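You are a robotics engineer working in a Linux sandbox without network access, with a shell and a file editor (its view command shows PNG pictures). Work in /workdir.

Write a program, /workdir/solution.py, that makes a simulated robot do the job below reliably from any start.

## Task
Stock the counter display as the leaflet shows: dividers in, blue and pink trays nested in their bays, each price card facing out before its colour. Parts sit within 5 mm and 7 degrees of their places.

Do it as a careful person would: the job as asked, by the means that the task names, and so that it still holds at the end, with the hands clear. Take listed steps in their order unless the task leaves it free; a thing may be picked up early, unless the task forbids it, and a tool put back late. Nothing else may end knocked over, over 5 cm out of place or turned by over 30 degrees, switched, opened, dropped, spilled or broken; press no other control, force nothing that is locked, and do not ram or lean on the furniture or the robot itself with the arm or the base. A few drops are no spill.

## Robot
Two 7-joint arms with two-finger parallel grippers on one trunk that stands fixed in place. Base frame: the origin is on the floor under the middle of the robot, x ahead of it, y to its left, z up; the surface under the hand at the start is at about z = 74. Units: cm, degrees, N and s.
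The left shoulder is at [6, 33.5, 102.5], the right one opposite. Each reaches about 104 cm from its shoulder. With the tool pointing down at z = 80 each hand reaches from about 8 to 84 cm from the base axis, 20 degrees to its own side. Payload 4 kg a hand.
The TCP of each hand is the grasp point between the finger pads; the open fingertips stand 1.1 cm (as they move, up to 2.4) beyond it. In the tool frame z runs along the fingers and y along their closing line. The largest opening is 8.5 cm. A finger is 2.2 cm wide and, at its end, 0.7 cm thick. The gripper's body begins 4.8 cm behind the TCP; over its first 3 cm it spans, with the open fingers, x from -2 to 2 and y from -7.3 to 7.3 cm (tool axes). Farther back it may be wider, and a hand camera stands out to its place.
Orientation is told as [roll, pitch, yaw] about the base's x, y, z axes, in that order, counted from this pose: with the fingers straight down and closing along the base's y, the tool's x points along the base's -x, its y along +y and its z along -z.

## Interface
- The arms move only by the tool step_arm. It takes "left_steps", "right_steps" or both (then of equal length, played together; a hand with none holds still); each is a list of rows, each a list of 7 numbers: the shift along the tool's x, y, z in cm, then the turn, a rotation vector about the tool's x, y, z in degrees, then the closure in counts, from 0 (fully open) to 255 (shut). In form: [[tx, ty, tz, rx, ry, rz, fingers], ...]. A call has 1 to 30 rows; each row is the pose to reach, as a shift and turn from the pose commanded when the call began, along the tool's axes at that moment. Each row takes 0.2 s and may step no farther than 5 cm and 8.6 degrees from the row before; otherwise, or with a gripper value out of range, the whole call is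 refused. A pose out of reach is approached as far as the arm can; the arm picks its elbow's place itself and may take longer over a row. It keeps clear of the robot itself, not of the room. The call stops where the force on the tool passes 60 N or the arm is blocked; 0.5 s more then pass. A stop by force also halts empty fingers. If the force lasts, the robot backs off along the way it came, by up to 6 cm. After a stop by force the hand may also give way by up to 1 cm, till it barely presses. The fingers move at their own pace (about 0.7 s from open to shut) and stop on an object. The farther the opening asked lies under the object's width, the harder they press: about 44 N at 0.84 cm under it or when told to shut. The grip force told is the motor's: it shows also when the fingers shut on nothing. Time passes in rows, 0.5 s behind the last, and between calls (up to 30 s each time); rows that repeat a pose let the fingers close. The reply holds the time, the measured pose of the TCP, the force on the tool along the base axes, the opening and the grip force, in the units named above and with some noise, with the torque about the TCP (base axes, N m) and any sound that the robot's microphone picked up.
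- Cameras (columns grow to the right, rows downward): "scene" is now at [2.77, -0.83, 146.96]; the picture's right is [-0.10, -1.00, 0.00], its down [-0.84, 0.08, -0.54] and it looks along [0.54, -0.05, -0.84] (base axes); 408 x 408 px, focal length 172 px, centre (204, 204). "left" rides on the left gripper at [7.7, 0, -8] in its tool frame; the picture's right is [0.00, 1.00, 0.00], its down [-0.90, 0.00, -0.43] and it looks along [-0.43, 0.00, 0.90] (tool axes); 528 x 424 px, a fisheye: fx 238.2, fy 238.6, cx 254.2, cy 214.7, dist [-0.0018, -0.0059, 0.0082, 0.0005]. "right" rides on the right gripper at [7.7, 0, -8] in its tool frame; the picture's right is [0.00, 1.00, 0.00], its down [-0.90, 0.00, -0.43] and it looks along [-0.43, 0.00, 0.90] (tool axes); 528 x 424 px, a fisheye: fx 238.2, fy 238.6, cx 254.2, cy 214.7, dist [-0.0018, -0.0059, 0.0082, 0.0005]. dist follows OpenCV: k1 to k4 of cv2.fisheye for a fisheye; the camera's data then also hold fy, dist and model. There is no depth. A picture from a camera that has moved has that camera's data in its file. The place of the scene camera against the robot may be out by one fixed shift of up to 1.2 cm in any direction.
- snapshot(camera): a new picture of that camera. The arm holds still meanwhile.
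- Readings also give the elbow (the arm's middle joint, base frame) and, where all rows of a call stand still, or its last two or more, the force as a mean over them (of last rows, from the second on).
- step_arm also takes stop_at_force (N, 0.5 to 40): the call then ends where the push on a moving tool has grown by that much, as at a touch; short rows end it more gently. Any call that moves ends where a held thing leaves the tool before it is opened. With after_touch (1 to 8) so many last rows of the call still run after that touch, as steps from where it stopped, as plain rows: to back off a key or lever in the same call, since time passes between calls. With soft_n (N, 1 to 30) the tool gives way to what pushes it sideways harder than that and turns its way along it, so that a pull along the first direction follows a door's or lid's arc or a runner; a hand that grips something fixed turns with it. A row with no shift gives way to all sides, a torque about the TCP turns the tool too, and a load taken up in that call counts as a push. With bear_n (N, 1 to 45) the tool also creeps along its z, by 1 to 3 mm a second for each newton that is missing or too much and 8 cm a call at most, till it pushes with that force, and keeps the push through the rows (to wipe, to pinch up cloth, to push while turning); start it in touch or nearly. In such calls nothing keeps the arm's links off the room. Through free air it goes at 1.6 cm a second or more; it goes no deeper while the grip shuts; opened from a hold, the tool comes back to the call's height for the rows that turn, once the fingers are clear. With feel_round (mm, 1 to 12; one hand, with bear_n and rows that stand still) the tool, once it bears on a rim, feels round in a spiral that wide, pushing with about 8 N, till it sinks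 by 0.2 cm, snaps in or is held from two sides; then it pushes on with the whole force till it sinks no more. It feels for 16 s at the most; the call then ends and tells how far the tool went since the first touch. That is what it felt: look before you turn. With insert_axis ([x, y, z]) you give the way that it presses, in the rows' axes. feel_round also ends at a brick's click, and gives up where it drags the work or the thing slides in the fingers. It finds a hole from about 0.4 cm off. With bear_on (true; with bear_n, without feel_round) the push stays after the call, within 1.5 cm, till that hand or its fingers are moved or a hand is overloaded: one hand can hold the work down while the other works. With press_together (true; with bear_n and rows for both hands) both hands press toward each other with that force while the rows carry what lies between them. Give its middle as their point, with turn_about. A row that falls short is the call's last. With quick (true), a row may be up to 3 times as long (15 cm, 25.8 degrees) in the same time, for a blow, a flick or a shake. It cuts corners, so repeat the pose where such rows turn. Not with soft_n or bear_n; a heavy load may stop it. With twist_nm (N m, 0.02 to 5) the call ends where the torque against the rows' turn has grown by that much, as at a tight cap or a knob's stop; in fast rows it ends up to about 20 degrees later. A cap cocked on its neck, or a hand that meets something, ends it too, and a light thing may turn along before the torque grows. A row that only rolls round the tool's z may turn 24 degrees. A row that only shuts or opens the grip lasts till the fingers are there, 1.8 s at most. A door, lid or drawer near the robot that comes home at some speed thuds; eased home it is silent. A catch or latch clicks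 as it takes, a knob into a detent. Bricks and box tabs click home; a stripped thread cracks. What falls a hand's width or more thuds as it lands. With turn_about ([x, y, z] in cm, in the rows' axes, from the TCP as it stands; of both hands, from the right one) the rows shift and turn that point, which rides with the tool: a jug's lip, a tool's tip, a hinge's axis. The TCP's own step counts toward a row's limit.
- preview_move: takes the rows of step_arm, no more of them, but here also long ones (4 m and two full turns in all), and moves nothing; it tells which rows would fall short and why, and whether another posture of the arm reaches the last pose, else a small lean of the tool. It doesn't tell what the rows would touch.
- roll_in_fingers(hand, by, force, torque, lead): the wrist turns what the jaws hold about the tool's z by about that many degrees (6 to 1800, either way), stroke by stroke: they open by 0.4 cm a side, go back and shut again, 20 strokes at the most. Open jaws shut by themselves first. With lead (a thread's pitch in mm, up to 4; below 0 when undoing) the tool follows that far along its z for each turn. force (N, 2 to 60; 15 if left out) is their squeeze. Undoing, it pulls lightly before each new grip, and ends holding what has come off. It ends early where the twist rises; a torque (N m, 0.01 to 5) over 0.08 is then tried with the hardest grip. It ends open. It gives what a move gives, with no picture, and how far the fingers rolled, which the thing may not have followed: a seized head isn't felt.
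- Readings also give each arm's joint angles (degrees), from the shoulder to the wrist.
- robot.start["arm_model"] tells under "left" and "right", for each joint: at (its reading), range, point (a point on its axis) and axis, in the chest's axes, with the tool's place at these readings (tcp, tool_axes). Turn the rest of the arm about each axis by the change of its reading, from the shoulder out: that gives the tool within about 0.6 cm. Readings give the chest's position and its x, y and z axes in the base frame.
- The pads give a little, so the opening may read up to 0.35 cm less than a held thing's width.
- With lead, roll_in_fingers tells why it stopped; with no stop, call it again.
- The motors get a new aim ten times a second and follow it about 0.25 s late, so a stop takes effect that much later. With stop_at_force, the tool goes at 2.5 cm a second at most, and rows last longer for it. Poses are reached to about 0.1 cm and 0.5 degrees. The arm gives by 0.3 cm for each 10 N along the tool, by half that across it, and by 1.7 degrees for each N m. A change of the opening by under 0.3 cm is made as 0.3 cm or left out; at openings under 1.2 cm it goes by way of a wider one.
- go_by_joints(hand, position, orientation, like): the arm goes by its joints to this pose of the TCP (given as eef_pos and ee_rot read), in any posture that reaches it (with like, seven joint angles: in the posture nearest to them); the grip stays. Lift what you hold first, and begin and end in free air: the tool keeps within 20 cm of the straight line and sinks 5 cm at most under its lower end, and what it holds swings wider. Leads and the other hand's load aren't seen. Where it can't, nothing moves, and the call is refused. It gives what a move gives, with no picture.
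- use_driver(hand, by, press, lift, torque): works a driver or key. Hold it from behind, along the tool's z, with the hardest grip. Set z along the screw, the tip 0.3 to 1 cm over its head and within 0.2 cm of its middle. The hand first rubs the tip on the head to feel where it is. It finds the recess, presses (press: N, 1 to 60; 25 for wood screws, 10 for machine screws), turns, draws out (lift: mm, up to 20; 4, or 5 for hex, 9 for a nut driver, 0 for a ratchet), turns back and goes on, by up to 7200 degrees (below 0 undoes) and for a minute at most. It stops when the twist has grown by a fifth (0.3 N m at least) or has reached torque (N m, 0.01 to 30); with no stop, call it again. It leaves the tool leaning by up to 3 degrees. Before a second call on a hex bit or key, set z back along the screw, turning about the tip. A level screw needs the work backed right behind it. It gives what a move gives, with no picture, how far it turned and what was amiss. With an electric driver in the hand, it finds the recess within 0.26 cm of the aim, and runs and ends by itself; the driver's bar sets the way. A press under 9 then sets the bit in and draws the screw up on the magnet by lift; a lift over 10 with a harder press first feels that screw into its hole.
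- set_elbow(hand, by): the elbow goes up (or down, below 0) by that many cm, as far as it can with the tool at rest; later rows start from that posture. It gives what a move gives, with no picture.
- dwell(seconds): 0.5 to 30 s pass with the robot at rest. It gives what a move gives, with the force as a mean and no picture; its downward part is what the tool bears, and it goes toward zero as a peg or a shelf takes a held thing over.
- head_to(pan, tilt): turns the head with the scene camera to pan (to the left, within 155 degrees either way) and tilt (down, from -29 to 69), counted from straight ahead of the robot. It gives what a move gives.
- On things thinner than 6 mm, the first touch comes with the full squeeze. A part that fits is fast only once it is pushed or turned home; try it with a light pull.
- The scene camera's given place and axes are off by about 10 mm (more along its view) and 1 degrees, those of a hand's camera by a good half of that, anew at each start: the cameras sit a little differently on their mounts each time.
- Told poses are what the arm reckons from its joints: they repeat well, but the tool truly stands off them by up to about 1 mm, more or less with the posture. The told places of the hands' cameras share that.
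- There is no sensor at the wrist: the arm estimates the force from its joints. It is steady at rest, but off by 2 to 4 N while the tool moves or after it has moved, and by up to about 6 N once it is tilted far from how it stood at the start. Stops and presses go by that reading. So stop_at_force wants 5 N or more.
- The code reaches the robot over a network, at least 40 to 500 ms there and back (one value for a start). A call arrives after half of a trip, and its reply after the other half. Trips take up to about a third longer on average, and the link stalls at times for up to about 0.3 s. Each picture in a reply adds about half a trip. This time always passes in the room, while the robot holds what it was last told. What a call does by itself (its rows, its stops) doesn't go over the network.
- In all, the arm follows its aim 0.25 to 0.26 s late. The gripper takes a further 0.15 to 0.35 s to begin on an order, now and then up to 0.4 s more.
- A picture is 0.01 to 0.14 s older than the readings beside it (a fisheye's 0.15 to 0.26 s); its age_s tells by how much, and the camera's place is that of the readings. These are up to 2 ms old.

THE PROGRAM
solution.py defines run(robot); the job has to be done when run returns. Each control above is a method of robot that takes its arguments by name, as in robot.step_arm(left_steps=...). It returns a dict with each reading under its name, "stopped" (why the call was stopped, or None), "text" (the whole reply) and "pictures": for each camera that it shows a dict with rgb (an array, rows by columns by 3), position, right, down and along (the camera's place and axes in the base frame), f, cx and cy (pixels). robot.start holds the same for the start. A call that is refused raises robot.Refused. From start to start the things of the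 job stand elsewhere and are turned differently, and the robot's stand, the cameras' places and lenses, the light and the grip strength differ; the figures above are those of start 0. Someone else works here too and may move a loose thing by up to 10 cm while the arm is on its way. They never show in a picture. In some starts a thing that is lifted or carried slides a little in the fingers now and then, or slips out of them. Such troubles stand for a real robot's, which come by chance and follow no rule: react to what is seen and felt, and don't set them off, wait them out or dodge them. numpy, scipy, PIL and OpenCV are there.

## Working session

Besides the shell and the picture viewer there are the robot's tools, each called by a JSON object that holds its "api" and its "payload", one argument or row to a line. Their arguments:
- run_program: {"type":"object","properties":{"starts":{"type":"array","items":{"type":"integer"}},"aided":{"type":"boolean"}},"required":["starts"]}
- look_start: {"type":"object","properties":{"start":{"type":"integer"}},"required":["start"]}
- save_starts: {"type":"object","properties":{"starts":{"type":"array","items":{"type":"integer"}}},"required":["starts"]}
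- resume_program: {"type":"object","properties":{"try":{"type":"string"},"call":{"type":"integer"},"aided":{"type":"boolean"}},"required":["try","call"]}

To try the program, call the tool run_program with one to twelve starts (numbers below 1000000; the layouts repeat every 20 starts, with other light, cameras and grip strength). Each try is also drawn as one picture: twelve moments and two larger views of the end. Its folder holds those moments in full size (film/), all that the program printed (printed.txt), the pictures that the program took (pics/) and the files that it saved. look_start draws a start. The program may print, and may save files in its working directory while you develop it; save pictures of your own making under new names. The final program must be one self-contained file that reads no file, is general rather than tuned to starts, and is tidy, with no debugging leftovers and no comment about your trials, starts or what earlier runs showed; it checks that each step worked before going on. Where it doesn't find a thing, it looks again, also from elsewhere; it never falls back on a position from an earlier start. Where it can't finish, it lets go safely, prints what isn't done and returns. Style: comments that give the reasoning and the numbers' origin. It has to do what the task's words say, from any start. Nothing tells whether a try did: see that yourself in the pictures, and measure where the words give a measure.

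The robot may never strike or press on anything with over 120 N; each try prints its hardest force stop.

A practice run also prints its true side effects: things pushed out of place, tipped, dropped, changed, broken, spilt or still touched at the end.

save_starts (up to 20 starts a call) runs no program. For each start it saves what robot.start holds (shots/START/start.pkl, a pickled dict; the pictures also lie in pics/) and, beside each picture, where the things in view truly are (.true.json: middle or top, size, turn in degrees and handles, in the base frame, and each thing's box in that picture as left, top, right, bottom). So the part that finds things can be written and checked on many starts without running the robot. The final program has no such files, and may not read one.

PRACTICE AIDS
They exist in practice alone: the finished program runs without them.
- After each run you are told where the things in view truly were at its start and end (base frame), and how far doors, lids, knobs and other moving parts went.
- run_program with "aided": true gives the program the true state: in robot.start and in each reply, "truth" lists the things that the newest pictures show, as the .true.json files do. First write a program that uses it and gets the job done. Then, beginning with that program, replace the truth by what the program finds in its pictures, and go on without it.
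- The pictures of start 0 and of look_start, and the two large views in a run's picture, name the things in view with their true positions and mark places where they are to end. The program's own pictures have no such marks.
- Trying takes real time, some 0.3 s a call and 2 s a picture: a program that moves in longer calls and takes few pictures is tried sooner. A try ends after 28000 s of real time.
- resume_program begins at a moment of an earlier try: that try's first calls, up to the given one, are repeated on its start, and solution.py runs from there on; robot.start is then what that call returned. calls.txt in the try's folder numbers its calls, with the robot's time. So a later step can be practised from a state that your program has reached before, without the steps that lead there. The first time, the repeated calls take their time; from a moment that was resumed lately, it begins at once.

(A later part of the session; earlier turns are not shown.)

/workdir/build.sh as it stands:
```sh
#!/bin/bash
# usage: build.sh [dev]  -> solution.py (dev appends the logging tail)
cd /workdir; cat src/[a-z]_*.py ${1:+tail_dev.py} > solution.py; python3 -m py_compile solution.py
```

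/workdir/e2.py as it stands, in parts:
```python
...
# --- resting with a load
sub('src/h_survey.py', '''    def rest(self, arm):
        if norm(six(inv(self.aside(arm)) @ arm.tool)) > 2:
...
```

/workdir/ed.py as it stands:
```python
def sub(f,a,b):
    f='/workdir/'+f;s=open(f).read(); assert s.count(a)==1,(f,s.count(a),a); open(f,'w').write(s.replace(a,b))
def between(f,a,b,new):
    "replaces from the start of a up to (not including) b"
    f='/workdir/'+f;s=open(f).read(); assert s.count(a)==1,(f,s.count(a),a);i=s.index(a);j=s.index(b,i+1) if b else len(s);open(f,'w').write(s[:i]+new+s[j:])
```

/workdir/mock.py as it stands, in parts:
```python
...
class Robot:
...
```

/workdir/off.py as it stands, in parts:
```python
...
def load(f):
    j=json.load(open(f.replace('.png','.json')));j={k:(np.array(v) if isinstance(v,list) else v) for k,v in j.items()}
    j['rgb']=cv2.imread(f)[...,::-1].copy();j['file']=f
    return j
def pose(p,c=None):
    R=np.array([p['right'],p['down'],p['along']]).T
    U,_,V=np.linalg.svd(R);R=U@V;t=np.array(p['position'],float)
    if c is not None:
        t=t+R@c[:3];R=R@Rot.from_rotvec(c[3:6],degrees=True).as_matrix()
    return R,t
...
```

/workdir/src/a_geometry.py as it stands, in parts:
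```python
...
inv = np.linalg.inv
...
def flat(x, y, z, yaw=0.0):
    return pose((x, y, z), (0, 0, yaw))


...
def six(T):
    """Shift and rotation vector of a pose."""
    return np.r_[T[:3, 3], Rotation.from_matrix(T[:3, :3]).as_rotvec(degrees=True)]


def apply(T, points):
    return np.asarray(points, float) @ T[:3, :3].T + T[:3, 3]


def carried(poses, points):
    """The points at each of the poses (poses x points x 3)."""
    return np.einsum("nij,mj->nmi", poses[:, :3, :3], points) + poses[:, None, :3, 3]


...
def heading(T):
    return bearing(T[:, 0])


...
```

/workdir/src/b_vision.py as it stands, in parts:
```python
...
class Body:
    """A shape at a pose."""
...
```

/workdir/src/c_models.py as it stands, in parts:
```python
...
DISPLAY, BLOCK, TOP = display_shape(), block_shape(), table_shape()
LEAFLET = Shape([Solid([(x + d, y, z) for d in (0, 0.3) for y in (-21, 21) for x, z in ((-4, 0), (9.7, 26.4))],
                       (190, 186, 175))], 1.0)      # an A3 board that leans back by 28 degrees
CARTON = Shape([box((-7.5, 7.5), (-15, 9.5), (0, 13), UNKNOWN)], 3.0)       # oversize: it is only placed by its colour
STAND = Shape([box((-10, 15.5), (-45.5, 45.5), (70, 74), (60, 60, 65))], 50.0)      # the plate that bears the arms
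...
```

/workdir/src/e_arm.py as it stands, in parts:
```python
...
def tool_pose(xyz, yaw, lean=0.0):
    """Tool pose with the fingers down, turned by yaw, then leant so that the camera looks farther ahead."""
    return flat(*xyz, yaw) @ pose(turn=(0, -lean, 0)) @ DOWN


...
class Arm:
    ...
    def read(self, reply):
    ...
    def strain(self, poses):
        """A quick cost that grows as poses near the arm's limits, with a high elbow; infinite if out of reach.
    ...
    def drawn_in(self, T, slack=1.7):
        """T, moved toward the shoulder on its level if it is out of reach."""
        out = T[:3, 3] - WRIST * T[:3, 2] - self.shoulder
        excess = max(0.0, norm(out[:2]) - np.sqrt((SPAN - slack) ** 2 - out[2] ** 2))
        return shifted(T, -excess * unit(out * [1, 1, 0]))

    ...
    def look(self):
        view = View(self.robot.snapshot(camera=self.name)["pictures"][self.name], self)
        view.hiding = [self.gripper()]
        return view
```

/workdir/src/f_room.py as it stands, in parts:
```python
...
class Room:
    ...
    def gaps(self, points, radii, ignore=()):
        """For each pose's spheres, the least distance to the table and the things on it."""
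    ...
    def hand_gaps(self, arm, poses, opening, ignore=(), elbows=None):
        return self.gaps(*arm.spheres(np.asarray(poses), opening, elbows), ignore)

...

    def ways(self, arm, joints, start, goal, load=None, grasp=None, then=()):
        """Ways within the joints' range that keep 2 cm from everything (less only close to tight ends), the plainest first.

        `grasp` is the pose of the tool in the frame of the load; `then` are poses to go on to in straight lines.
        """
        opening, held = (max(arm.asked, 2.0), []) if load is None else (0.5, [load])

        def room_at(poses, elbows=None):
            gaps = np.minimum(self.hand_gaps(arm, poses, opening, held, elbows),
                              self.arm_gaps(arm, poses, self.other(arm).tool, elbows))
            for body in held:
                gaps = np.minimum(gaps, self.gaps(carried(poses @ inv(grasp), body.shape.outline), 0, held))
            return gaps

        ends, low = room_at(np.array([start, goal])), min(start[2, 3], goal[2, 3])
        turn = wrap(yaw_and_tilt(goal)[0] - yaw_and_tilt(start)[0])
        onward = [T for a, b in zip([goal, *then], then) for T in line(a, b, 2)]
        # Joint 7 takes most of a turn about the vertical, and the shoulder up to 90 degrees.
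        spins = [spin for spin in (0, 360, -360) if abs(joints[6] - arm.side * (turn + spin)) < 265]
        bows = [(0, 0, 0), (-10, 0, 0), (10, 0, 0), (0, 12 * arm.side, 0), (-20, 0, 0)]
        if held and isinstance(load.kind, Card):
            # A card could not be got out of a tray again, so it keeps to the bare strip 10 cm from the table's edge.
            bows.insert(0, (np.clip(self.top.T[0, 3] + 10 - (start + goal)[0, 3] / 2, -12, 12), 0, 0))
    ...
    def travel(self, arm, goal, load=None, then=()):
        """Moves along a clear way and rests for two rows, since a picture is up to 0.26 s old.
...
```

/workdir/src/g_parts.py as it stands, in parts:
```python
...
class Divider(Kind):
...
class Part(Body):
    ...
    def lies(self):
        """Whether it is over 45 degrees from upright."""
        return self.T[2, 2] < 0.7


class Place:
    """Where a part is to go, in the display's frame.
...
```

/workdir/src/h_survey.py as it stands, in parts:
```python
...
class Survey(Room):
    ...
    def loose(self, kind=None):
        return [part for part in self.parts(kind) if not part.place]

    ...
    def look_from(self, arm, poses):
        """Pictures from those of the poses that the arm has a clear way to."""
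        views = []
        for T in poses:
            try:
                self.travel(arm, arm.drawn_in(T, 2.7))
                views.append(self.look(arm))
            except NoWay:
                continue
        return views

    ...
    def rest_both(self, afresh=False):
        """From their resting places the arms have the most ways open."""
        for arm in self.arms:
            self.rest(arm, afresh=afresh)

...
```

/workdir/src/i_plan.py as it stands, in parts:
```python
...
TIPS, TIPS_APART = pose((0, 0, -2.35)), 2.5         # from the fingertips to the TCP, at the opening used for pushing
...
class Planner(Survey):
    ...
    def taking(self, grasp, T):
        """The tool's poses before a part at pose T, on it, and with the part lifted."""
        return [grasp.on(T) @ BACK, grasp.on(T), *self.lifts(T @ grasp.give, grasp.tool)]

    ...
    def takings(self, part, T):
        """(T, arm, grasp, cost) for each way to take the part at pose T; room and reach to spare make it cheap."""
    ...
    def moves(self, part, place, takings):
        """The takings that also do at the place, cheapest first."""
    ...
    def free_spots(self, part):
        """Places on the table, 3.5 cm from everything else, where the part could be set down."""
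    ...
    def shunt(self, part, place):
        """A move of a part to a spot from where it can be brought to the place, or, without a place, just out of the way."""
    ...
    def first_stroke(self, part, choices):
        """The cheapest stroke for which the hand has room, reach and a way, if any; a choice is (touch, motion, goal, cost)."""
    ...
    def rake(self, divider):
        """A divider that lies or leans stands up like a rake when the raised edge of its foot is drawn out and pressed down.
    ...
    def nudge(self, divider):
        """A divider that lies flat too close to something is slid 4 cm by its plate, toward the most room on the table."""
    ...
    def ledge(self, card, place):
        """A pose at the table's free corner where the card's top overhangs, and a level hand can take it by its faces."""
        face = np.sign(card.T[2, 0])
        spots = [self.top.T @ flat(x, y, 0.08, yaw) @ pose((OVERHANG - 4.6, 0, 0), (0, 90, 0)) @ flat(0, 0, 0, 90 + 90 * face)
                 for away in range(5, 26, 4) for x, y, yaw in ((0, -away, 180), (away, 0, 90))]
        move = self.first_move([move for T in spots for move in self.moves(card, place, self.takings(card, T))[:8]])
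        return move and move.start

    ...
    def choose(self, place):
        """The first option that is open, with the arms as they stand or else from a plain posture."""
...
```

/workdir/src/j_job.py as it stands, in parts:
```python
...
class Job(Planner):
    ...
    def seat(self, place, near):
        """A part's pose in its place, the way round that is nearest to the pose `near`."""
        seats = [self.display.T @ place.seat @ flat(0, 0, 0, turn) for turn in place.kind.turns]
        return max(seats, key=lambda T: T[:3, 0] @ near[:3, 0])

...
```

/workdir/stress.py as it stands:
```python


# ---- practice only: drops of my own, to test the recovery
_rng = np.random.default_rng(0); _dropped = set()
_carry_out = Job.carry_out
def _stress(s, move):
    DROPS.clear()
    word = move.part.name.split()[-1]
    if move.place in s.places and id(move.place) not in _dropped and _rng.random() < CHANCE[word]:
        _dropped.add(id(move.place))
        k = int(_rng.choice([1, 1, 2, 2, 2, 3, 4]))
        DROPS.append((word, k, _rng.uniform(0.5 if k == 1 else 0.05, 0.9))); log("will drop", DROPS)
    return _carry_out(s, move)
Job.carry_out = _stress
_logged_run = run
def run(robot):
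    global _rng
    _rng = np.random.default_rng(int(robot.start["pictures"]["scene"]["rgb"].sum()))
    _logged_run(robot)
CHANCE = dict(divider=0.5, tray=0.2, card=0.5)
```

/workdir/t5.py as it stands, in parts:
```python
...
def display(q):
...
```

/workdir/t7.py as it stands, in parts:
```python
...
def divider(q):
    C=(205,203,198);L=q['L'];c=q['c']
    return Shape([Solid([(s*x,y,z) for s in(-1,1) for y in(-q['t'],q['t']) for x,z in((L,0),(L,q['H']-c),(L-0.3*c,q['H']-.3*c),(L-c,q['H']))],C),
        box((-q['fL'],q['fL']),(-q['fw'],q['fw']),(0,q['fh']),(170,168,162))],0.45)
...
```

```bash
cd /workdir && python3 - <<'E'
from ed import *
sub('src/h_survey.py','''        """Pictures from those of the poses that the arm has a clear way to."""
        views = []
        for T in poses:
            try:
                self.travel(arm, arm.drawn_in(T, 2.7))
                views.append(self.look(arm))
''','''        """Pictures from those of the poses that the arm has a clear way to."""
        views = []
        for T in poses:
            try:
                self.travel(arm, arm.drawn_in(T, 2.7))
                views.append(self.look(arm))
''')
sub('src/e_arm.py' if 'def ways' in open('src/e_arm.py').read() else 'src/f_room.py','''        ends, low = room_at(''','''        # A hand that is wide open goes only to look, and needs no tight end.
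        if self.hand_gaps(arm, [goal], opening, held)[0] < (1.5 if opening > 8 else 0):
            return
        ends, low = room_at(''')
E
cat > t90.py <<'E'
import sys
args=sys.argv[1:];sys.argv=sys.argv[:1]
from mock import *
def mstate(run,call):
    S=pickle.load(open(f'runs/{run}/states.pkl','rb'))[call]
    r=Robot(int(run.split('start')[1])%20);job=Job(r);r.job=job
    K={k.name:k for k in job.kinds};shapes=dict(display=DISPLAY,table=TOP,stand=STAND,leaflet=LEAFLET,carton=CARTON,block=BLOCK)
    for name,T,pl,cur,lost in S['bodies']:
        b=Part(K[name],T) if name in K else Body(shapes[name],T,name)
        if pl: b.place=job.places[pl-1]
        if not lost: job.bodies.append(b)
    job.display,job.top=job.bodies[:2];job.table=S['table']
    job.review=lambda *a:job.rest_both();job.faces_out=lambda *a:True;job.head_lead=lambda *a:1;job.look=lambda arm:None;job.refit=lambda *a:1.0;job.measure=lambda *a:None
    job.rest_both()
    return job,job.places[S['place']]
if __name__=='__main__':
    run='057_start613';calls=[c for c in pickle.load(open(f'runs/{run}/states.pkl','rb')) if c>290]
    for call in calls[0],calls[2]:
        job,place=mstate(run,call);d=job.loose(place.kind)[0];print(call,six(d.T),[ (b.name,b.T[:2,3]) for b in job.bodies if b.name in('leaflet','display')])
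        for arm in job.arms[:1]:
            for i,g in enumerate(d.kind.grasps):
                P=job.taking(g,d.T)
                if P[1][2,2]<-0.8: print(i,P[1][:3,3],'strain',arm.strain(P),[round(arm.strain([T]),1) for T in P],'gap',job.hand_gaps(arm,P[:2],g.opening,[d]))
        print(len(list(job.takings(d,d.T))),len(job.free_spots(d)),job.shunt(d,None),job.rake(d))
E
python3 t90.py
```

```text
296 [ 70.092   2.722  75.041 -81.755 -64.44   55.848] [('display', array([52.929, -1.94 ])), ('leaflet', array([80.661, -3.441]))]
80 [69.628  2.834 77.649] strain 0.5581512219035011 [np.float64(0.5), np.float64(0.5), np.float64(0.6)] gap [ 1.353 -0.956]
81 [69.628  2.834 77.649] strain 0.5581512219035011 [np.float64(0.5), np.float64(0.5), np.float64(0.6)] gap [ 1.353 -0.956]
82 [70.328  5.752 77.648] strain 0.5255383602259474 [np.float64(0.5), np.float64(0.5), np.float64(0.5)] gap [ 2.032 -0.258]
83 [70.328  5.752 77.648] strain 0.5255383602259474 [np.float64(0.5), np.float64(0.5), np.float64(0.5)] gap [ 2.032 -0.258]
84 [68.928 -0.083 77.651] strain 0.6067913951398922 [np.float64(0.6), np.float64(0.5), np.float64(0.6)] gap [ 1.355 -1.596]
85 [68.928 -0.083 77.651] strain 0.6067913951398922 [np.float64(0.6), np.float64(0.5), np.float64(0.6)] gap [ 1.355 -1.596]
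0 7 None None
336 [ 71.936  10.145  74.899 -78.193 -62.252  57.34 ] [('display', array([52.929, -1.94 ])), ('leaflet', array([80.661, -3.441]))]
80 [71.646 10.194 77.534] strain 0.6574128434654967 [np.float64(0.6), np.float64(0.6), np.float64(0.7)] gap [3.956 1.004]
81 [71.646 10.194 77.534] strain 0.6574128434654967 [np.float64(0.6), np.float64(0.6), np.float64(0.7)] gap [3.956 1.004]
82 [72.338 13.113 77.556] strain 0.6344617152055216 [np.float64(0.6), np.float64(0.6), np.float64(0.6)] gap [4.646 1.025]
83 [72.338 13.113 77.556] strain 0.6344617152055216 [np.float64(0.6), np.float64(0.6), np.float64(0.6)] gap [4.646 1.025]
84 [70.955  7.275 77.513] strain 0.6960121498421539 [np.float64(0.7), np.float64(0.6), np.float64(0.7)] gap [3.266 0.759]
85 [70.955  7.275 77.513] strain 0.6960121498421539 [np.float64(0.7), np.float64(0.6), np.float64(0.7)] gap [3.266 0.759]
6 7 None None
```

```bash
cd /workdir && cat > t91.py <<'E'
from t90 import *
job,place=mstate('057_start613',336);d=job.loose(place.kind)[0]
def spots(xs,ys,yaws,clear):
    S=[flat(x,y,0,yaw)@Divider.lying for x in xs for y in ys for yaw in yaws]
    o=carried(job.display.T@np.array(S),d.shape.outline)
    ins=apply(inv(job.top.T),o)[...,0].min(1)>2
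    g=job.gaps(o,0,[d,job.top]);return [s for s,k in zip(S,ins&(g>clear)) if k]
print([tuple(s.seat[:2,3]) for s in job.free_spots(d)])
tk=list(job.takings(d,d.T));print([(a.name,d.kind.grasps.index(g)) for _,a,g,_ in tk])
for clear in(3.5,2.5,2):
    S=spots(range(-24,23,3),range(-60,61,3),range(0,180,30),clear);print(clear,len(S))
    t=time.time();good=[]
    for s in S[::1+len(S)//150]:
        M=job.moves(d,Place(d.kind,s),tk)
        for m in M[:1]:
            keep=d.T;d.T=m.seat;rk=job.rake(d);d.T=keep
            good.append((tuple(map(int,s[:2,3])),round(m.cost,1),bool(rk)))
    print(time.time()-t,len(good),good[:30])
E
python3 t91.py
```

```text
[(np.float64(-20.0), np.float64(-54.0)), (np.float64(-3.0), np.float64(-54.0)), (np.float64(6.0), np.float64(-54.0)), (np.float64(6.0), np.float64(-54.0)), (np.float64(6.0), np.float64(-54.0)), (np.float64(14.0), np.float64(0.0)), (np.float64(14.0), np.float64(6.0))]
[('left', 80), ('left', 81), ('left', 82), ('left', 83), ('left', 84), ('left', 85)]
3.5 191
3.6187329292297363 39 [((-24, 0), np.float64(5.6), True), ((-12, 60), np.float64(5.6), True), ((-9, 60), np.float64(5.6), True), ((-6, 60), np.float64(5.7), True), ((-3, 60), np.float64(5.8), True), ((0, 60), np.float64(5.8), True), ((0, 60), np.float64(5.8), True), ((3, 60), np.float64(5.9), True), ((6, 60), np.float64(6.0), True), ((9, 60), np.float64(6.1), True), ((12, 60), np.float64(6.2), True), ((12, 60), np.float64(6.3), True), ((15, 57), np.float64(6.4), True), ((15, 57), np.float64(6.4), True), ((15, 60), np.float64(6.5), True), ((15, 60), np.float64(6.5), True), ((18, 39), np.float64(6.3), True), ((18, 45), np.float64(6.4), True), ((18, 48), np.float64(6.4), True), ((18, 51), np.float64(6.5), True), ((18, 54), np.float64(6.6), True), ((18, 57), np.float64(6.7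), True), ((18, 57), np.float64(6.7), True), ((18, 60), np.float64(6.9), True), ((21, 33), np.float64(6.6), True), ((21, 36), np.float64(6.6), True), ((21, 39), np.float64(6.6), True), ((21, 42), np.float64(6.7), True), ((21, 45), np.float64(6.7), True), ((21, 48), np.float64(6.8), True)]
2.5 276
7.67950701713562 59 [((-24, 3), np.float64(5.5), True), ((-21, 3), np.float64(5.6), True), ((-18, 0), np.float64(5.7), True), ((-12, 27), np.float64(5.8), False), ((-12, 33), np.float64(5.9), False), ((-12, 60), np.float64(5.6), True), ((-9, 30), np.float64(5.5), True), ((-9, 57), np.float64(5.6), True), ((-9, 60), np.float64(5.6), True), ((-6, -27), np.float64(22.6), True), ((-6, 60), np.float64(5.7), True), ((-6, 60), np.float64(5.7), True), ((-3, 57), np.float64(5.7), True), ((-3, 60), np.float64(5.8), True), ((0, 60), np.float64(5.8), True), ((0, 60), np.float64(5.8), True), ((3, 60), np.float64(5.9), True), ((3, 60), np.float64(5.9), True), ((6, 60), np.float64(6.0), True), ((9, 60), np.float64(6.1), True), ((9, 60), np.float64(6.1), True), ((12, 54), np.float64(6.1), True), ((12, 57), np.float64(6.2), True), ((12, 60), np.float64(6.3), True), ((15, 51), np.float64(6.3), True), ((15, 54), np.float64(6.3), True), ((15, 57), np.float64(6.4), True), ((15, 57), np.float64(6.4), True), ((15, 60), np.float64(6.5), True), ((15, 60), np.float64(6.5), True)]
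2 338
6.48276162147522 46 [((-24, 0), np.float64(5.6), True), ((-21, 0), np.float64(5.6), True), ((-18, 0), np.float64(5.7), True), ((-12, 27), np.float64(5.8), False), ((-12, 33), np.float64(5.9), False), ((-9, 30), np.float64(5.5), True), ((-9, 57), np.float64(5.6), True), ((-6, -27), np.float64(12.7), True), ((-6, 60), np.float64(5.7), True), ((-3, 60), np.float64(5.8), True), ((-3, 60), np.float64(5.8), True), ((0, 60), np.float64(5.8), True), ((3, 60), np.float64(5.9), True), ((6, 57), np.float64(6.0), True), ((6, 60), np.float64(6.0), True), ((9, 57), np.float64(6.1), True), ((9, 60), np.float64(6.1), True), ((12, 57), np.float64(6.2), True), ((12, 60), np.float64(6.3), True), ((15, 51), np.float64(6.3), True), ((15, 54), np.float64(6.3), True), ((15, 57), np.float64(6.4), True), ((15, 60), np.float64(6.5), True), ((18, 36), np.float64(6.3), True), ((18, 42), np.float64(6.3), True), ((18, 45), np.float64(6.4), True), ((18, 48), np.float64(6.4), True), ((18, 51), np.float64(6.5), True), ((18, 54), np.float64(6.6), True), ((18, 57), np.float64(6.7), True)]
```

```bash
cd /workdir && python3 - <<'E'
from ed import *
between('src/i_plan.py','    def free_spots(self, part):','    def shunt(self, part, place):','''    def room_round(self, part, poses):
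        """For each pose of a part, its distance from the other things, the table's edges and the walls."""
        outlines = carried(np.asarray(poses), part.shape.outline)
        x, y, _ = apply(inv(self.top.T), outlines).T
        return np.minimum(self.gaps(outlines, 0, [part, self.top]), np.min([x, 70 - x, -y, y + 134], (0, 1)))

    def free_spots(self, part):
        """Places on the table, 3.5 cm from everything else, where the part could be set down."""
        attitude = Divider.lying if isinstance(part.kind, Divider) and part.lies() else np.eye(4)
        spots = np.array([flat(x, y, 0, yaw) @ attitude
                          for x in range(-23, 22, 4) for y in range(-60, 61, 4) for yaw in range(0, 180, 45)])
        return [Place(part.kind, spot) for spot in spots[self.room_round(part, self.display.T @ spots) > 3.5]]

''')
between('src/i_plan.py','    def nudge(self, divider):','    def ledge(self, card, place):','''    def nudge(self, divider):
        """A divider that lies flat too close to something is slid 4 cm by its plate, to where it has more room."""
        if abs(divider.T[2, 1]) < 0.9:
            return None
        plate = flat(*apply(divider.T, (0, 0.15 * np.sign(divider.T[2, 1]), 2.8)), heading(divider.T))
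        motions = np.array([pose(4 * flat(0, 0, 0, way)[:3, 0]) for way in range(0, 360, 30)])
        now, *rooms = self.room_round(divider, [divider.T, *(motions @ divider.T)]).clip(None, 6)
        return self.first_stroke(divider, [(plate @ tool_pose((0, 0, 0), yaw) @ TIPS, motion, motion @ divider.T,
                                            (yaw % 180 == 0) - room)
                                           for motion, room in zip(motions, rooms) if room > max(now + 0.5, 1)
                                           for yaw in range(0, 360, 90)])

''')
E
awk 'length>130' src/*.py; cat > t92.py <<'E'
from t90 import *
for run,call in(('057_start613',296),('057_start613',336),('050_start600',176)):
    job,place=mstate(run,call)
    if call==176: job.loose(place.kind)[0].T=pose((51.17,-1.34,74.83),(76.78,-68.48,-61.85))
    t=time.time()
    for k in range(5):
        s=job.choose(place)
        if isinstance(s,Move):
            print('  move',s.arm.name,s.part.name,s.place.seat[:3,3],s.place is place);s.part.T=s.seat
            if s.place is place: break
        else: print('  stroke',s.arm.name,six(s.goal));s.part.T=s.goal
    print(run,call,time.time()-t)
E
python3 t92.py
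```

```text
  stroke left [ 72.092   6.186  75.041 -81.755 -64.44   55.848]
  move left divider [-23.    0.    0.9] False
  stroke left [ 29.628  -1.925  74.078  -0.     -0.    -90.037]
  move left divider [ 0.  12.8  2.2] True
057_start613 296 2.3953797817230225
  move left divider [-23.    0.    0.9] False
  stroke left [ 29.628  -1.925  74.078  -0.     -0.    -90.037]
  move left divider [ 0.  12.8  2.2] True
057_start613 336 1.9988293647766113
  stroke right [ 47.17  -1.34  74.83  76.78 -68.48 -61.85]
  stroke left [47.509 -1.302 74.028  0.     0.    96.5  ]
  move left divider [ 0.  12.8  2.2] True
050_start600 176 1.4876458644866943
```

```bash
cd /workdir && python3 mkexp.py 057_start613 296 '[]' 1
```

```text
(no output)
```

{"api": "resume_program", "payload": {
  "try": "057_start613",
  "call": 296
}}

```text
start 613: the program ran to its end; ended at 857 s after 107 calls; force stops 1, the hardest at 65 N; side effects: none; picture: runs/058_start613/film.png
truly, at the start (base frame, cm): shelf divider middle [29.7, -1.5, 76.5], turned -85.0 degrees; shelf divider middle [37.8, -1.9, 76.5], turned -104.0 degrees; shelf divider middle [70.0, 2.4, 76.5], turned 72.0 degrees; snack tray middle [60.1, 24.9, 75.9], turned -85.0 degrees; snack tray middle [41.2, -44.4, 75.9], turned -138.0 degrees; snack tray middle [34.9, 46.3, 75.9], turned -51.0 degrees; snack tray middle [64.4, -25.2, 75.9], turned -93.0 degrees; snack tray middle [32.8, 20.4, 75.9], turned 176.0 degrees; snack tray middle [32.6, -23.1, 75.9], turned 15.0 degrees; snack tray middle [57.8, 42.9, 75.9], turned 105.0 degrees; price card middle [67.1, -41.4, 77.1], turned -105.0 degrees; price card middle [62.3, -40.1, 77.1], turned -105.0 degrees; counter display middle [52.7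, -2.0, 79.0], turned -90.0 degrees; leaflet middle [85.9, -3.4, 87.3], turned -89.0 degrees; ticket block middle [64.7, -40.7, 75.0], turned -105.0 degrees
truly, at the end (base frame, cm): shelf divider middle [53.1, -2.0, 78.7], turned 180.0 degrees; shelf divider middle [53.1, -14.8, 78.7], turned 180.0 degrees; shelf divider middle [53.0, 10.8, 78.7], turned 0.0 degrees; snack tray middle [60.1, 24.9, 75.9], turned -85.0 degrees; snack tray middle [41.2, -44.4, 75.9], turned -138.0 degrees; snack tray middle [34.9, 46.3, 75.9], turned -51.0 degrees; snack tray middle [64.4, -25.2, 75.9], turned -93.0 degrees; snack tray middle [32.8, 20.4, 75.9], turned 176.0 degrees; snack tray middle [32.6, -23.1, 75.9], turned 15.0 degrees; snack tray middle [57.8, 42.9, 75.9], turned 105.0 degrees; price card middle [67.1, -41.4, 77.1], turned -105.0 degrees; price card middle [62.3, -40.1, 77.1], turned -105.0 degrees
filled 3
```

```bash
cd /workdir && grep -c "passed its limit" runs/058_start613/log.txt; cp -r src old/src_058; ./build.sh dev && cat stress.py >> solution.py && python3 -m py_compile solution.py
```

```text
0
```

{"api": "run_program", "payload": {
  "starts": [616,617,618,619]
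}}

```text
start 616: the program ran to its end; ended at 2803 s after 1205 calls; force stops 0; side effects: none; picture: runs/059_start616/film.png
truly, at the start (base frame, cm): shelf divider middle [33.1, -32.8, 76.5], turned 77.0 degrees; shelf divider middle [36.0, -8.6, 76.5], turned -68.0 degrees; shelf divider middle [43.9, -11.8, 76.5], turned -88.0 degrees; snack tray middle [57.9, 13.6, 75.9], turned -69.0 degrees; snack tray middle [52.9, -58.1, 75.9], turned 151.0 degrees; snack tray middle [49.9, 35.5, 75.9], turned 120.0 degrees; snack tray middle [67.7, -36.2, 75.9], turned -73.0 degrees; snack tray middle [38.6, 11.3, 75.9], turned 88.0 degrees; snack tray middle [47.6, -39.9, 75.9], turned -103.0 degrees; snack tray middle [74.6, 32.6, 75.9], turned 8.0 degrees; price card middle [72.8, -51.7, 77.1], turned -101.0 degrees; price card middle [67.9, -50.7, 77.1], turned -101.0 degrees; counter display middle [57.7, -12.0, 79.0], turned -90.0 degrees; ticket block middle [70.3, -51.2, 75.0], turned -101.0 degrees
truly, at the end (base frame, cm): shelf divider middle [58.0, 0.8, 78.7], turned -180.0 degrees; shelf divider middle [58.1, -24.7, 78.7], turned 0.0 degrees; shelf divider middle [58.0, -12.0, 78.7], turned 0.0 degrees; snack tray middle [57.9, -5.6, 78.7], turned -90.0 degrees; snack tray middle [58.0, -5.6, 79.2], turned 90.0 degrees; snack tray middle [57.9, -5.6, 78.1], turned -90.0 degrees; snack tray middle [58.0, -5.6, 79.8], turned -90.0 degrees; snack tray middle [58.0, -18.4, 78.1], turned -90.0 degrees; snack tray middle [58.0, -18.4, 78.7], turned -90.0 degrees; snack tray middle [58.0, -18.4, 79.2], turned -90.0 degrees; price card middle [47.9, -5.6, 76.9], turned -90.0 degrees; price card middle [47.9, -18.4, 76.9],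 turned -90.0 degrees
the pink tray slipped out of the fingers; looking again
the fingers missed the pink tray; looking again
the blue tray slipped out of the fingers; looking again
no blue tray can be taken; looking again
the blue card slipped out of the fingers; looking again
the pink card slipped out of the fingers; looking again
The display is stocked.

start 617: the program ran to its end; ended at 1461 s after 631 calls; force stops 0; side effects: none; picture: runs/059_start617/film.png
truly, at the start (base frame, cm): shelf divider middle [23.5, -1.6, 76.5], turned -90.0 degrees; shelf divider middle [30.4, -9.5, 76.5], turned -107.0 degrees; shelf divider middle [23.8, 20.3, 76.5], turned 101.0 degrees; snack tray middle [59.5, 20.6, 75.9], turned -78.0 degrees; snack tray middle [39.7, -53.7, 75.9], turned 164.0 degrees; snack tray middle [38.8, 35.7, 75.9], turned 159.0 degrees; snack tray middle [54.8, -31.2, 75.9], turned -87.0 degrees; snack tray middle [36.7, 17.4, 75.9], turned -93.0 degrees; snack tray middle [36.0, -30.8, 75.9], turned -103.0 degrees; snack tray middle [63.8, 39.1, 75.9], turned -15.0 degrees; price card middle [56.3, -46.3, 77.1], turned -128.0 degrees; price card middle [52.4, -43.2, 77.1], turned -128.0 degrees; counter display middle [47.7, -7.0, 79.0], turned -90.0 degrees; leaflet middle [77.4, -19.0, 87.3], turned -93.0 degrees; ticket block middle [54.3, -44.8, 75.0], turned -128.0 degrees
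truly, at the end (base frame, cm): shelf divider middle [48.0, -19.8, 78.7], turned 180.0 degrees; shelf divider middle [48.1, -7.0, 78.7], turned 180.0 degrees; shelf divider middle [48.0, 5.8, 78.7], turned 0.0 degrees; snack tray middle [47.9, -0.6, 79.2], turned -90.0 degrees; snack tray middle [47.9, -0.6, 78.7], turned -90.0 degrees; snack tray middle [47.9, -0.6, 78.1], turned -90.0 degrees; snack tray middle [47.9, -0.6, 79.8], turned -90.0 degrees; snack tray middle [48.0, -13.4, 78.1], turned 90.0 degrees; snack tray middle [48.0, -13.4, 78.7], turned -90.0 degrees; snack tray middle [48.0, -13.4, 79.2], turned -90.0 degrees; price card middle [37.9, -0.5, 76.9], turned -90.0 degrees; price card middle [38.0, -13.3, 76.9], turned -90.0 degrees; ticket block middle [54.2, -44.7, 75.0], turned -130.0 degrees
the divider slipped out of the fingers; looking again
the divider slipped out of the fingers; looking again
the pink card slipped out of the fingers; looking again
The display is stocked.

start 618: the program ran to its end; ended at 1314 s after 571 calls; force stops 0; side effects: none; picture: runs/059_start618/film.png
truly, at the start (base frame, cm): shelf divider middle [38.9, -12.7, 76.5], turned -89.0 degrees; shelf divider middle [45.1, -14.5, 76.5], turned -90.0 degrees; shelf divider middle [49.0, -10.2, 76.5], turned -93.0 degrees; snack tray middle [70.2, 12.0, 75.9], turned -85.0 degrees; snack tray middle [51.5, -59.7, 75.9], turned -127.0 degrees; snack tray middle [47.1, 31.5, 75.9], turned 48.0 degrees; snack tray middle [69.3, -35.8, 75.9], turned -96.0 degrees; snack tray middle [48.4, 11.8, 75.9], turned -77.0 degrees; snack tray middle [50.2, -40.0, 75.9], turned -10.0 degrees; snack tray middle [73.6, 33.1, 75.9], turned 29.0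 degrees; price card middle [70.0, -49.8, 77.1], turned -70.0 degrees; price card middle [65.3, -51.5, 77.1], turned -70.0 degrees; counter display middle [62.7, -12.0, 79.0], turned -90.0 degrees
truly, at the end (base frame, cm): shelf divider middle [63.1, -24.7, 78.7], turned 0.0 degrees; shelf divider middle [63.1, 0.8, 78.7], turned 180.0 degrees; shelf divider middle [63.1, -11.9, 78.7], turned 0.0 degrees; snack tray middle [63.0, -5.7, 78.7], turned -91.0 degrees; snack tray middle [63.1, -5.7, 79.2], turned -91.0 degrees; snack tray middle [63.0, -5.7, 78.1], turned 89.0 degrees; snack tray middle [63.1, -5.7, 79.8], turned -91.0 degrees; snack tray middle [63.0, -18.4, 78.1], turned -90.0 degrees; snack tray middle [63.1, -18.5, 79.2], turned -90.0 degrees; snack tray middle [63.0, -18.4, 78.7], turned 90.0 degrees; price card middle [53.0, -5.6, 76.9], turned -90.0 degrees; price card middle [53.0, -18.4, 76.9], turned -90.0 degrees
the divider slipped out of the fingers; looking again
the blue card slipped out of the fingers; looking again
The display is stocked.

start 619: the program ran to its end; ended at 1704 s after 880 calls; force stops 0; side effects: none; picture: runs/059_start619/film.png
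truly, at the start (base frame, cm): shelf divider middle [23.2, -21.1, 76.5], turned 91.0 degrees; shelf divider middle [27.6, -8.2, 76.5], turned -85.0 degrees; shelf divider middle [33.7, -8.9, 76.5], turned -80.0 degrees; snack tray middle [53.3, 13.2, 75.9], turned 168.0 degrees; snack tray middle [31.1, -61.9, 75.9], turned -32.0 degrees; snack tray middle [31.3, 36.0, 75.9], turned 58.0 degrees; snack tray middle [54.8, -36.8, 75.9], turned -100.0 degrees; snack tray middle [32.3, 16.6, 75.9], turned -174.0 degrees; snack tray middle [35.9, -40.5, 75.9], turned -93.0 degrees; snack tray middle [54.2, 36.6, 75.9], turned -76.0 degrees; price card middle [53.4, -53.3, 77.1], turned -77.0 degrees; price card middle [48.5, -54.5, 77.1], turned -77.0 degrees; counter display middle [47.7, -12.0, 79.0], turned -90.0 degrees; ticket block middle [50.9, -53.9, 75.0], turned -77.0 degrees; leaflet middle [74.7, -4.4, 87.3], turned -82.0 degrees
truly, at the end (base frame, cm): shelf divider middle [48.0, 0.8, 78.7], turned -180.0 degrees; shelf divider middle [48.0, -12.0, 78.7], turned 0.0 degrees; shelf divider middle [48.1, -24.7, 78.7], turned 0.0 degrees; snack tray middle [48.0, -5.7, 79.2], turned 90.0 degrees; snack tray middle [48.0, -5.7, 79.8], turned -90.0 degrees; snack tray middle [48.1, -18.5, 78.1], turned 90.0 degrees; snack tray middle [48.0, -18.4, 79.2], turned -90.0 degrees; snack tray middle [48.1, -18.5, 78.7], turned -90.0 degrees; price card middle [38.0, -5.6, 76.9], turned -90.0 degrees; price card middle [38.0, -18.5, 76.9], turned -90.0 degrees; ticket block middle [50.9, -53.9, 75.0], turned -77.0 degrees
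the divider slipped out of the fingers; looking again
the blue tray is not where it was; looking again
the blue tray slipped out of the fingers; looking again
the pink tray slipped out of the fingers; looking again
the blue card is not where it was; looking again
the pink card slipped out of the fingers; looking again
The display is stocked.
```

```bash
cd /workdir && grep -v "not workable\|preview" runs/059_start616/log.txt | grep -B28 -A26 "no blue tray can" | grep -v "^.\{10\} *refit" | cut -c1-180 | head -50; echo; grep -B4 -A2 "did not get" runs/054_start608/log.txt | cut -c1-420 | head -14; grep -h cpu runs/059*/log.txt runs/057*/log.txt; grep -c unwound runs/05[79]*/log.txt
```

```text
396   825      located blue tray [ 54.97 -35.88  75.87] up [-0. -0.  1.] 
400   832  choose (blue tray[ 54.96 -35.88  74.02  -0.07   0.3  -78.41], right, 14, place[0.  6.4 3.4], 7.12)
408   852    shift True off [-0.02  0.06  0.03  0.   -0.1  -0.  ] z 7.03 open 0.39 j [ -21.   51.    9.   72.  -29.   79. -130.]
414   871    shift True off [ 0.08  0.04  0.02 -0.26 -0.19 -0.01] z 10.43 open 0.39 j [ 22.  30. -32. 114.  66.  40. -11.]
416   871    held: [-0.06  0.07 -0.01  2.32 -0.2  -0.35] D [-0.   -0.27 -0.02 -0.02] share 0.92/0.75 fits 1  
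417   875    shift True off [ 0.03 -0.02 -0.06  0.08 -0.2   0.12] z 9.13 open 0.39 j [ 23.  33. -30. 114.  74.  38. -17.]
419   875    held: [ 0.06 -0.   -0.    0.1  -0.2   0.19] D [-0.01 -0.03 -0.02 -0.05] share 0.87/0.71 fits 1  
419   875    short 1.6
420   878    shift True off [-0.02  0.02  0.05  0.16  0.19 -0.1 ] z 8.82 open 0.39 j [ 24.  33. -29. 114.  75.  38. -20.]
421   883    shift True off [-0.02  0.03  0.01  0.16  0.19 -0.1 ] z 4.98 open 0.39 j [ 26.  37. -26. 116.  85.  36. -30.]
425   887      seated: [ 0.07 -0.   -0.02  0.07 -0.02  0.32] D [ 0.03  0.   -0.05  0.13] share 0.94/0.78 fits 1  est [-0.09  6.4   3.43]
425   887    filled [0.09 0.2 ]
430   897  choose (pink tray[74.41 32.7  73.97 -0.08 -0.05 97.57], left, 8, place[ 0.  -6.4  3.4], 8.99)
437   911    shift True off [ 0.06  0.02 -0.02  0.02  0.2  -0.03] z 6.98 open 0.39 j [ 23.  69.  17.  32.  14.  82. -24.]
443   927    shift True off [-0.05 -0.01 -0.02 -0.03 -0.15 -0.22] z 10.29 open 0.39 j [57. 42. -4. 84. 37. 36.  6.]
445   927    held: [ 0.06  0.02 -0.08 -2.3  -0.44  0.08] D [-0.06  0.29  0.    0.03] share 0.97/0.75 fits 1  
446   931    shift True off [-0.02  0.07 -0.03 -0.18  0.18  0.15] z 9.08 open 0.39 j [58. 44. -1. 85. 39. 32.  4.]
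448   931    held: [ 0.01 -0.04 -0.   -0.06  0.13 -0.29] D [0.   0.02 0.03 0.03] share 0.79/0.75 fits 2  
448   931    short 1.7000000000000002
449   934    shift True off [-0.02  0.08 -0.03  0.06  0.25  0.3 ] z 8.70 open 0.39 j [58. 44. -0. 85. 39. 32.  4.]
450   940    shift True off [-0.01 -0.05  0.02  0.05  0.05  0.03] z 5.05 open 0.39 j [60. 47.  3. 86. 42. 27. -0.]
454   944      seated: [ 0.08  0.02  0.04  1.32 -0.32  0.17] D [ 0.01  0.01  0.07 -0.05] share 0.99/0.79 fits 1  est [ 0.08 -6.39  3.37]
454   944    filled [0.08 1.38]
458   956    unwound left [-34.  -6.  -8. 106.  -1.  80.  86.] [ 29.99  44.03 108.02] None
463   967    unwound right [-35.   4.  11.  96.  -0.  80. 106.] [ 29.95 -56.8  108.02] None
463   967  choose RAISED Trouble('no blue tray can be taken')
463   967  recover place[0.  6.4 4. ]
463   967    free_hand
463   967    review [ 69.84 -35.76  79.16]

1069  2486    shift True off [-0.06  0.12  0.01  0.04  0.08 -0.11] z 7.07 open 0.16 j [ -10.   18.   -4.  131.  -31.   38. -148.]
1074  2495    held: [-0.03 -0.04  1.05  0.02  0.22 -0.01] D [-0.03  0.02 -0.01  0.07] share 0.59/0.74 fits 2  
1074  2495    head_lead 0.41
1076  2504    !! stopped in row 28 (left hand): the held thing left the tool; the commanded pose is now the [] time: 2503.8 | left_eef_pos: [34.89, 25.8, 86.35] | left_ee_rot: [-20.1, 0.4, -0.3] | left_contact_force: [-1.1, -0.4, -0.1] | left_moment: [-0.06, -0.14, -0.09] | left_opening: 0.0 | left_gripper_force: 29.0 | left_joint angles: [-10.5, 18.5, -4.3, 130.7, -31.2, 37.9, -147.5] | left_elbow: [19.0, 35.99, 142
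1076  2504  carry_out RAISED Trouble('the right hand did not get through')
1076  2504  recover place[-10.06  -6.4    0.6 ]
1076  2504    free_hand
1205  2803  cpu 326.686838868
631  1461  cpu 174.761647299
571  1313  cpu 126.657681098
880  1704  cpu 165.94212861399998
605  1300  cpu 111.085918479
1060  2473  cpu 163.593145284
741  1569  cpu 180.238821137
571  1099  cpu 102.71695791
runs/057_start612/log.txt:3
runs/057_start613/log.txt:4
runs/057_start614/log.txt:4
runs/057_start615/log.txt:1
runs/059_start616/log.txt:9
runs/059_start617/log.txt:3
runs/059_start618/log.txt:2
runs/059_start619/log.txt:2
```

```bash
cd /workdir && awk '($1>=340 && $1<=400) || ($1>=463 && $1<=520)' runs/059_start616/log.txt | grep -v "not workable\|preview" | grep -v "^.\{10\} *refit" | cut -c1-180 | head -50; echo; grep unwound runs/05[79]*/log.txt | cut -c6-110 | head -30
```

```text
343   671      seated: [ 0.01  0.01  0.13 -0.5   0.39  0.2 ] D [ 0.01  0.02  0.06 -0.01] share 0.99/0.84 fits 1  est [-0.02 -6.43  2.87]
343   671    filled [0.09 0.67]
348   682  choose (blue tray[ 52.67 -57.96  73.92  -0.01   0.07  61.16], right, 14, place[0.  6.4 3.4], 7.15)
348   682  will drop [('tray', 2, 0.42807920492027496)]
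355   696    shift True off [ 0.05  0.02 -0.06 -0.   -0.1   0.1 ] z 6.94 open 0.39 j [  6.  50.  22.  75.  11.  67. -24.]
358   701    !! INJECTED drop [] time: 701.0 | left_eef_pos: [30.07, 44.02, 107.9] | left_ee_rot: [0.2, 0.0, 119.9] | left_contact_force: [1.7, 0.5, -0.9] | left_mean force: [1.68,
358   701  carry_out RAISED Trouble('the blue tray slipped out of the fingers')
358   701  recover place[0.  6.4 3.4]
358   701    free_hand
360   706    review [ 56.39 -31.67  75.79]
383   781      located blue tray [ 69.84 -35.76  79.16] up [-0.  0. -1.] 
396   825      located blue tray [ 54.97 -35.88  75.87] up [-0. -0.  1.] 
400   832  choose (blue tray[ 54.96 -35.88  74.02  -0.07   0.3  -78.41], right, 14, place[0.  6.4 3.4], 7.12)
463   967    unwound right [-35.   4.  11.  96.  -0.  80. 106.] [ 29.95 -56.8  108.02] None
463   967  choose RAISED Trouble('no blue tray can be taken')
463   967  recover place[0.  6.4 4. ]
463   967    free_hand
463   967    review [ 69.84 -35.76  79.16]
486  1026      located blue tray [ 69.84 -35.73  75.83] up [-0.  0.  1.] 
490  1032  choose (blue tray[ 69.84 -35.73  73.98   0.22   0.25   7.74], right, 13, place[0.  6.4 4. ], 10.76)
498  1049    shift True off [-0.03  0.02 -0.01 -0.05  0.17 -0.01] z 6.99 open 0.39 j [-29.  46.  -6.  93. -51.  51. -13.]
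504  1063    shift True off [-0.04  0.01 -0.09 -0.22 -0.08  0.07] z 10.93 open 0.45 j [  11.   26.  -13.  130. -125.   18.   19.]
506  1063    held: [ 0.12 -0.03  0.1  -2.66 -0.05  1.38] D [-0.   -0.17 -0.04 -0.1 ] share 0.91/0.79 fits 1  
507  1067    shift True off [-0.02 -0.01 -0.05  0.04 -0.24 -0.  ] z 9.73 open 0.45 j [  16.   29.   -5.  130. -133.   24.   28.]
509  1067    held: [-0.07 -0.01  0.11 -0.23  0.54  0.26] D [-0.01 -0.03  0.03 -0.  ] share 0.92/0.79 fits 1  
509  1067    short 1.5
510  1070    shift True off [ 0.02  0.06 -0.02  0.13  0.17  0.2 ] z 9.39 open 0.45 j [  16.   29.   -5.  130. -132.   26.   28.]
511  1076    shift True off [-0.02 -0.01 -0.05  0.13  0.17  0.2 ] z 5.46 open 0.45 j [  19.   36.   -0.  132. -139.   33.   36.]
515  1080      seated: [ 0.06  0.12 -0.06  0.61 -0.14  0.02] D [ 0.01 -0.02 -0.04 -0.04] share 0.88/0.80 fits 1  est [0.04 6.54 3.98]
515  1080    filled [0.13 0.63]
520  1090  choose (blue card[ 72.62 -51.65  74.74   0.08   0.47 -11.54], right, 0, place[-10.06   6.4    0.6 ], 5.98)
520  1090  will drop [('card', 1, 0.8079008295923962)]

057_start612/log.txt:119   238    unwound right [-30.   4.  17.  96.  -1.  80. 107.] [ 30.04 -56.98 108.0
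057_start612/log.txt:188   398    unwound right [-33.   4.  13.  96.  -1.  80. 106.] [ 30.   -56.99 108.0
057_start612/log.txt:496  1061      unwound left [-31.  -6.  -6. 106.  -1.  80.  86.] [ 30.    44.01 107.
057_start613/log.txt:  3    12    unwound left [-29.  -6.  -2. 106.  -0.  80.  87.] [ 30.    45.01 108.  
057_start613/log.txt: 90   183    unwound right [-26.  -4.   5. 104.   0.  80.  90.] [ 29.97 -47.02 108.0
057_start613/log.txt:147   289    unwound left [-30.  -6.  -4. 106.  -1.  80.  86.] [ 29.99  44.05 108.06
057_start613/log.txt:272   574    unwound left [-27.  -6.  -2. 106.  -0.  80.  86.] [ 29.98  44.02 108.01
057_start614/log.txt: 90   173    unwound right [-40.   4.   6.  96.  -0.  80. 105.] [ 29.97 -56.99 107.9
057_start614/log.txt:475   941    unwound right [-34.   4.  13.  96.  -1.  80. 106.] [ 30.03 -57.21 108.0
057_start614/log.txt:542  1078    unwound right [-40.   4.   6.  96.  -0.  80. 106.] [ 30.   -57.11 107.9
057_start614/log.txt:602  1217    unwound right [-34.   4.  13.  96.  -1.  80. 107.] [ 29.99 -57.13 107.9
057_start615/log.txt:439   826    unwound right [-21.  -1.  18. 102.   0.  79.  98.] [ 29.99 -51.97 108. 
059_start616/log.txt:458   956    unwound left [-34.  -6.  -8. 106.  -1.  80.  86.] [ 29.99  44.03 108.02
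059_start616/log.txt:463   967    unwound right [-35.   4.  11.  96.  -0.  80. 106.] [ 29.95 -56.8  108.0
059_start616/log.txt:531  1118    unwound right [-38.   4.   7.  96.  -0.  80. 106.] [ 29.96 -57.06 108.0
059_start616/log.txt:674  1472    unwound right [-38.   4.   8.  96.  -1.  80. 106.] [ 30.01 -57.   108. 
059_start616/log.txt:753  1676    unwound right [-38.   4.   7.  96.  -0.  80. 106.] [ 29.98 -56.98 108.0
059_start616/log.txt:809  1808    unwound right [-40.   4.   6.  96.  -0.  80. 106.] [ 29.96 -56.99 108.0
059_start616/log.txt:926  2098    unwound right [-39.   4.   7.  96.  -0.  80. 106.] [ 30.01 -56.99 107.9
059_start616/log.txt:961  2197    unwound right [-39.   4.   7.  96.  -0.  80. 106.] [ 29.99 -56.98 107.9
059_start616/log.txt:1023  2335    unwound right [-36.   4.  11.  96.  -1.  80. 107.] [ 30.   -57.02 108.
059_start617/log.txt: 91   198    unwound right [-38.  -0.   1. 101.  -0.  80.  99.] [ 29.99 -51.97 108.0
059_start617/log.txt:246   593    unwound right [-24.  -1.  14. 101.   0.  80.  98.] [ 29.97 -51.98 108.0
059_start617/log.txt:581  1342    unwound right [-27.  -1.  11. 101.  -0.  80.  99.] [ 29.98 -52.   108.0
059_start618/log.txt:119   255    unwound right [-40.   4.   6.  96.  -1.  80. 106.] [ 29.96 -56.91 107.9
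059_start618/log.txt:466  1056    unwound right [-36.   4.  10.  96.  -1.  80. 106.] [ 30.   -57.05 108.0
059_start619/log.txt:152   267    unwound left [-32.  -6.  -6. 106.  -1.  80.  86.] [ 29.99  44.02 108.01
059_start619/log.txt:577  1062    unwound right [-37.   4.   9.  96.  -1.  80. 106.] [ 29.97 -57.03 108.0
```

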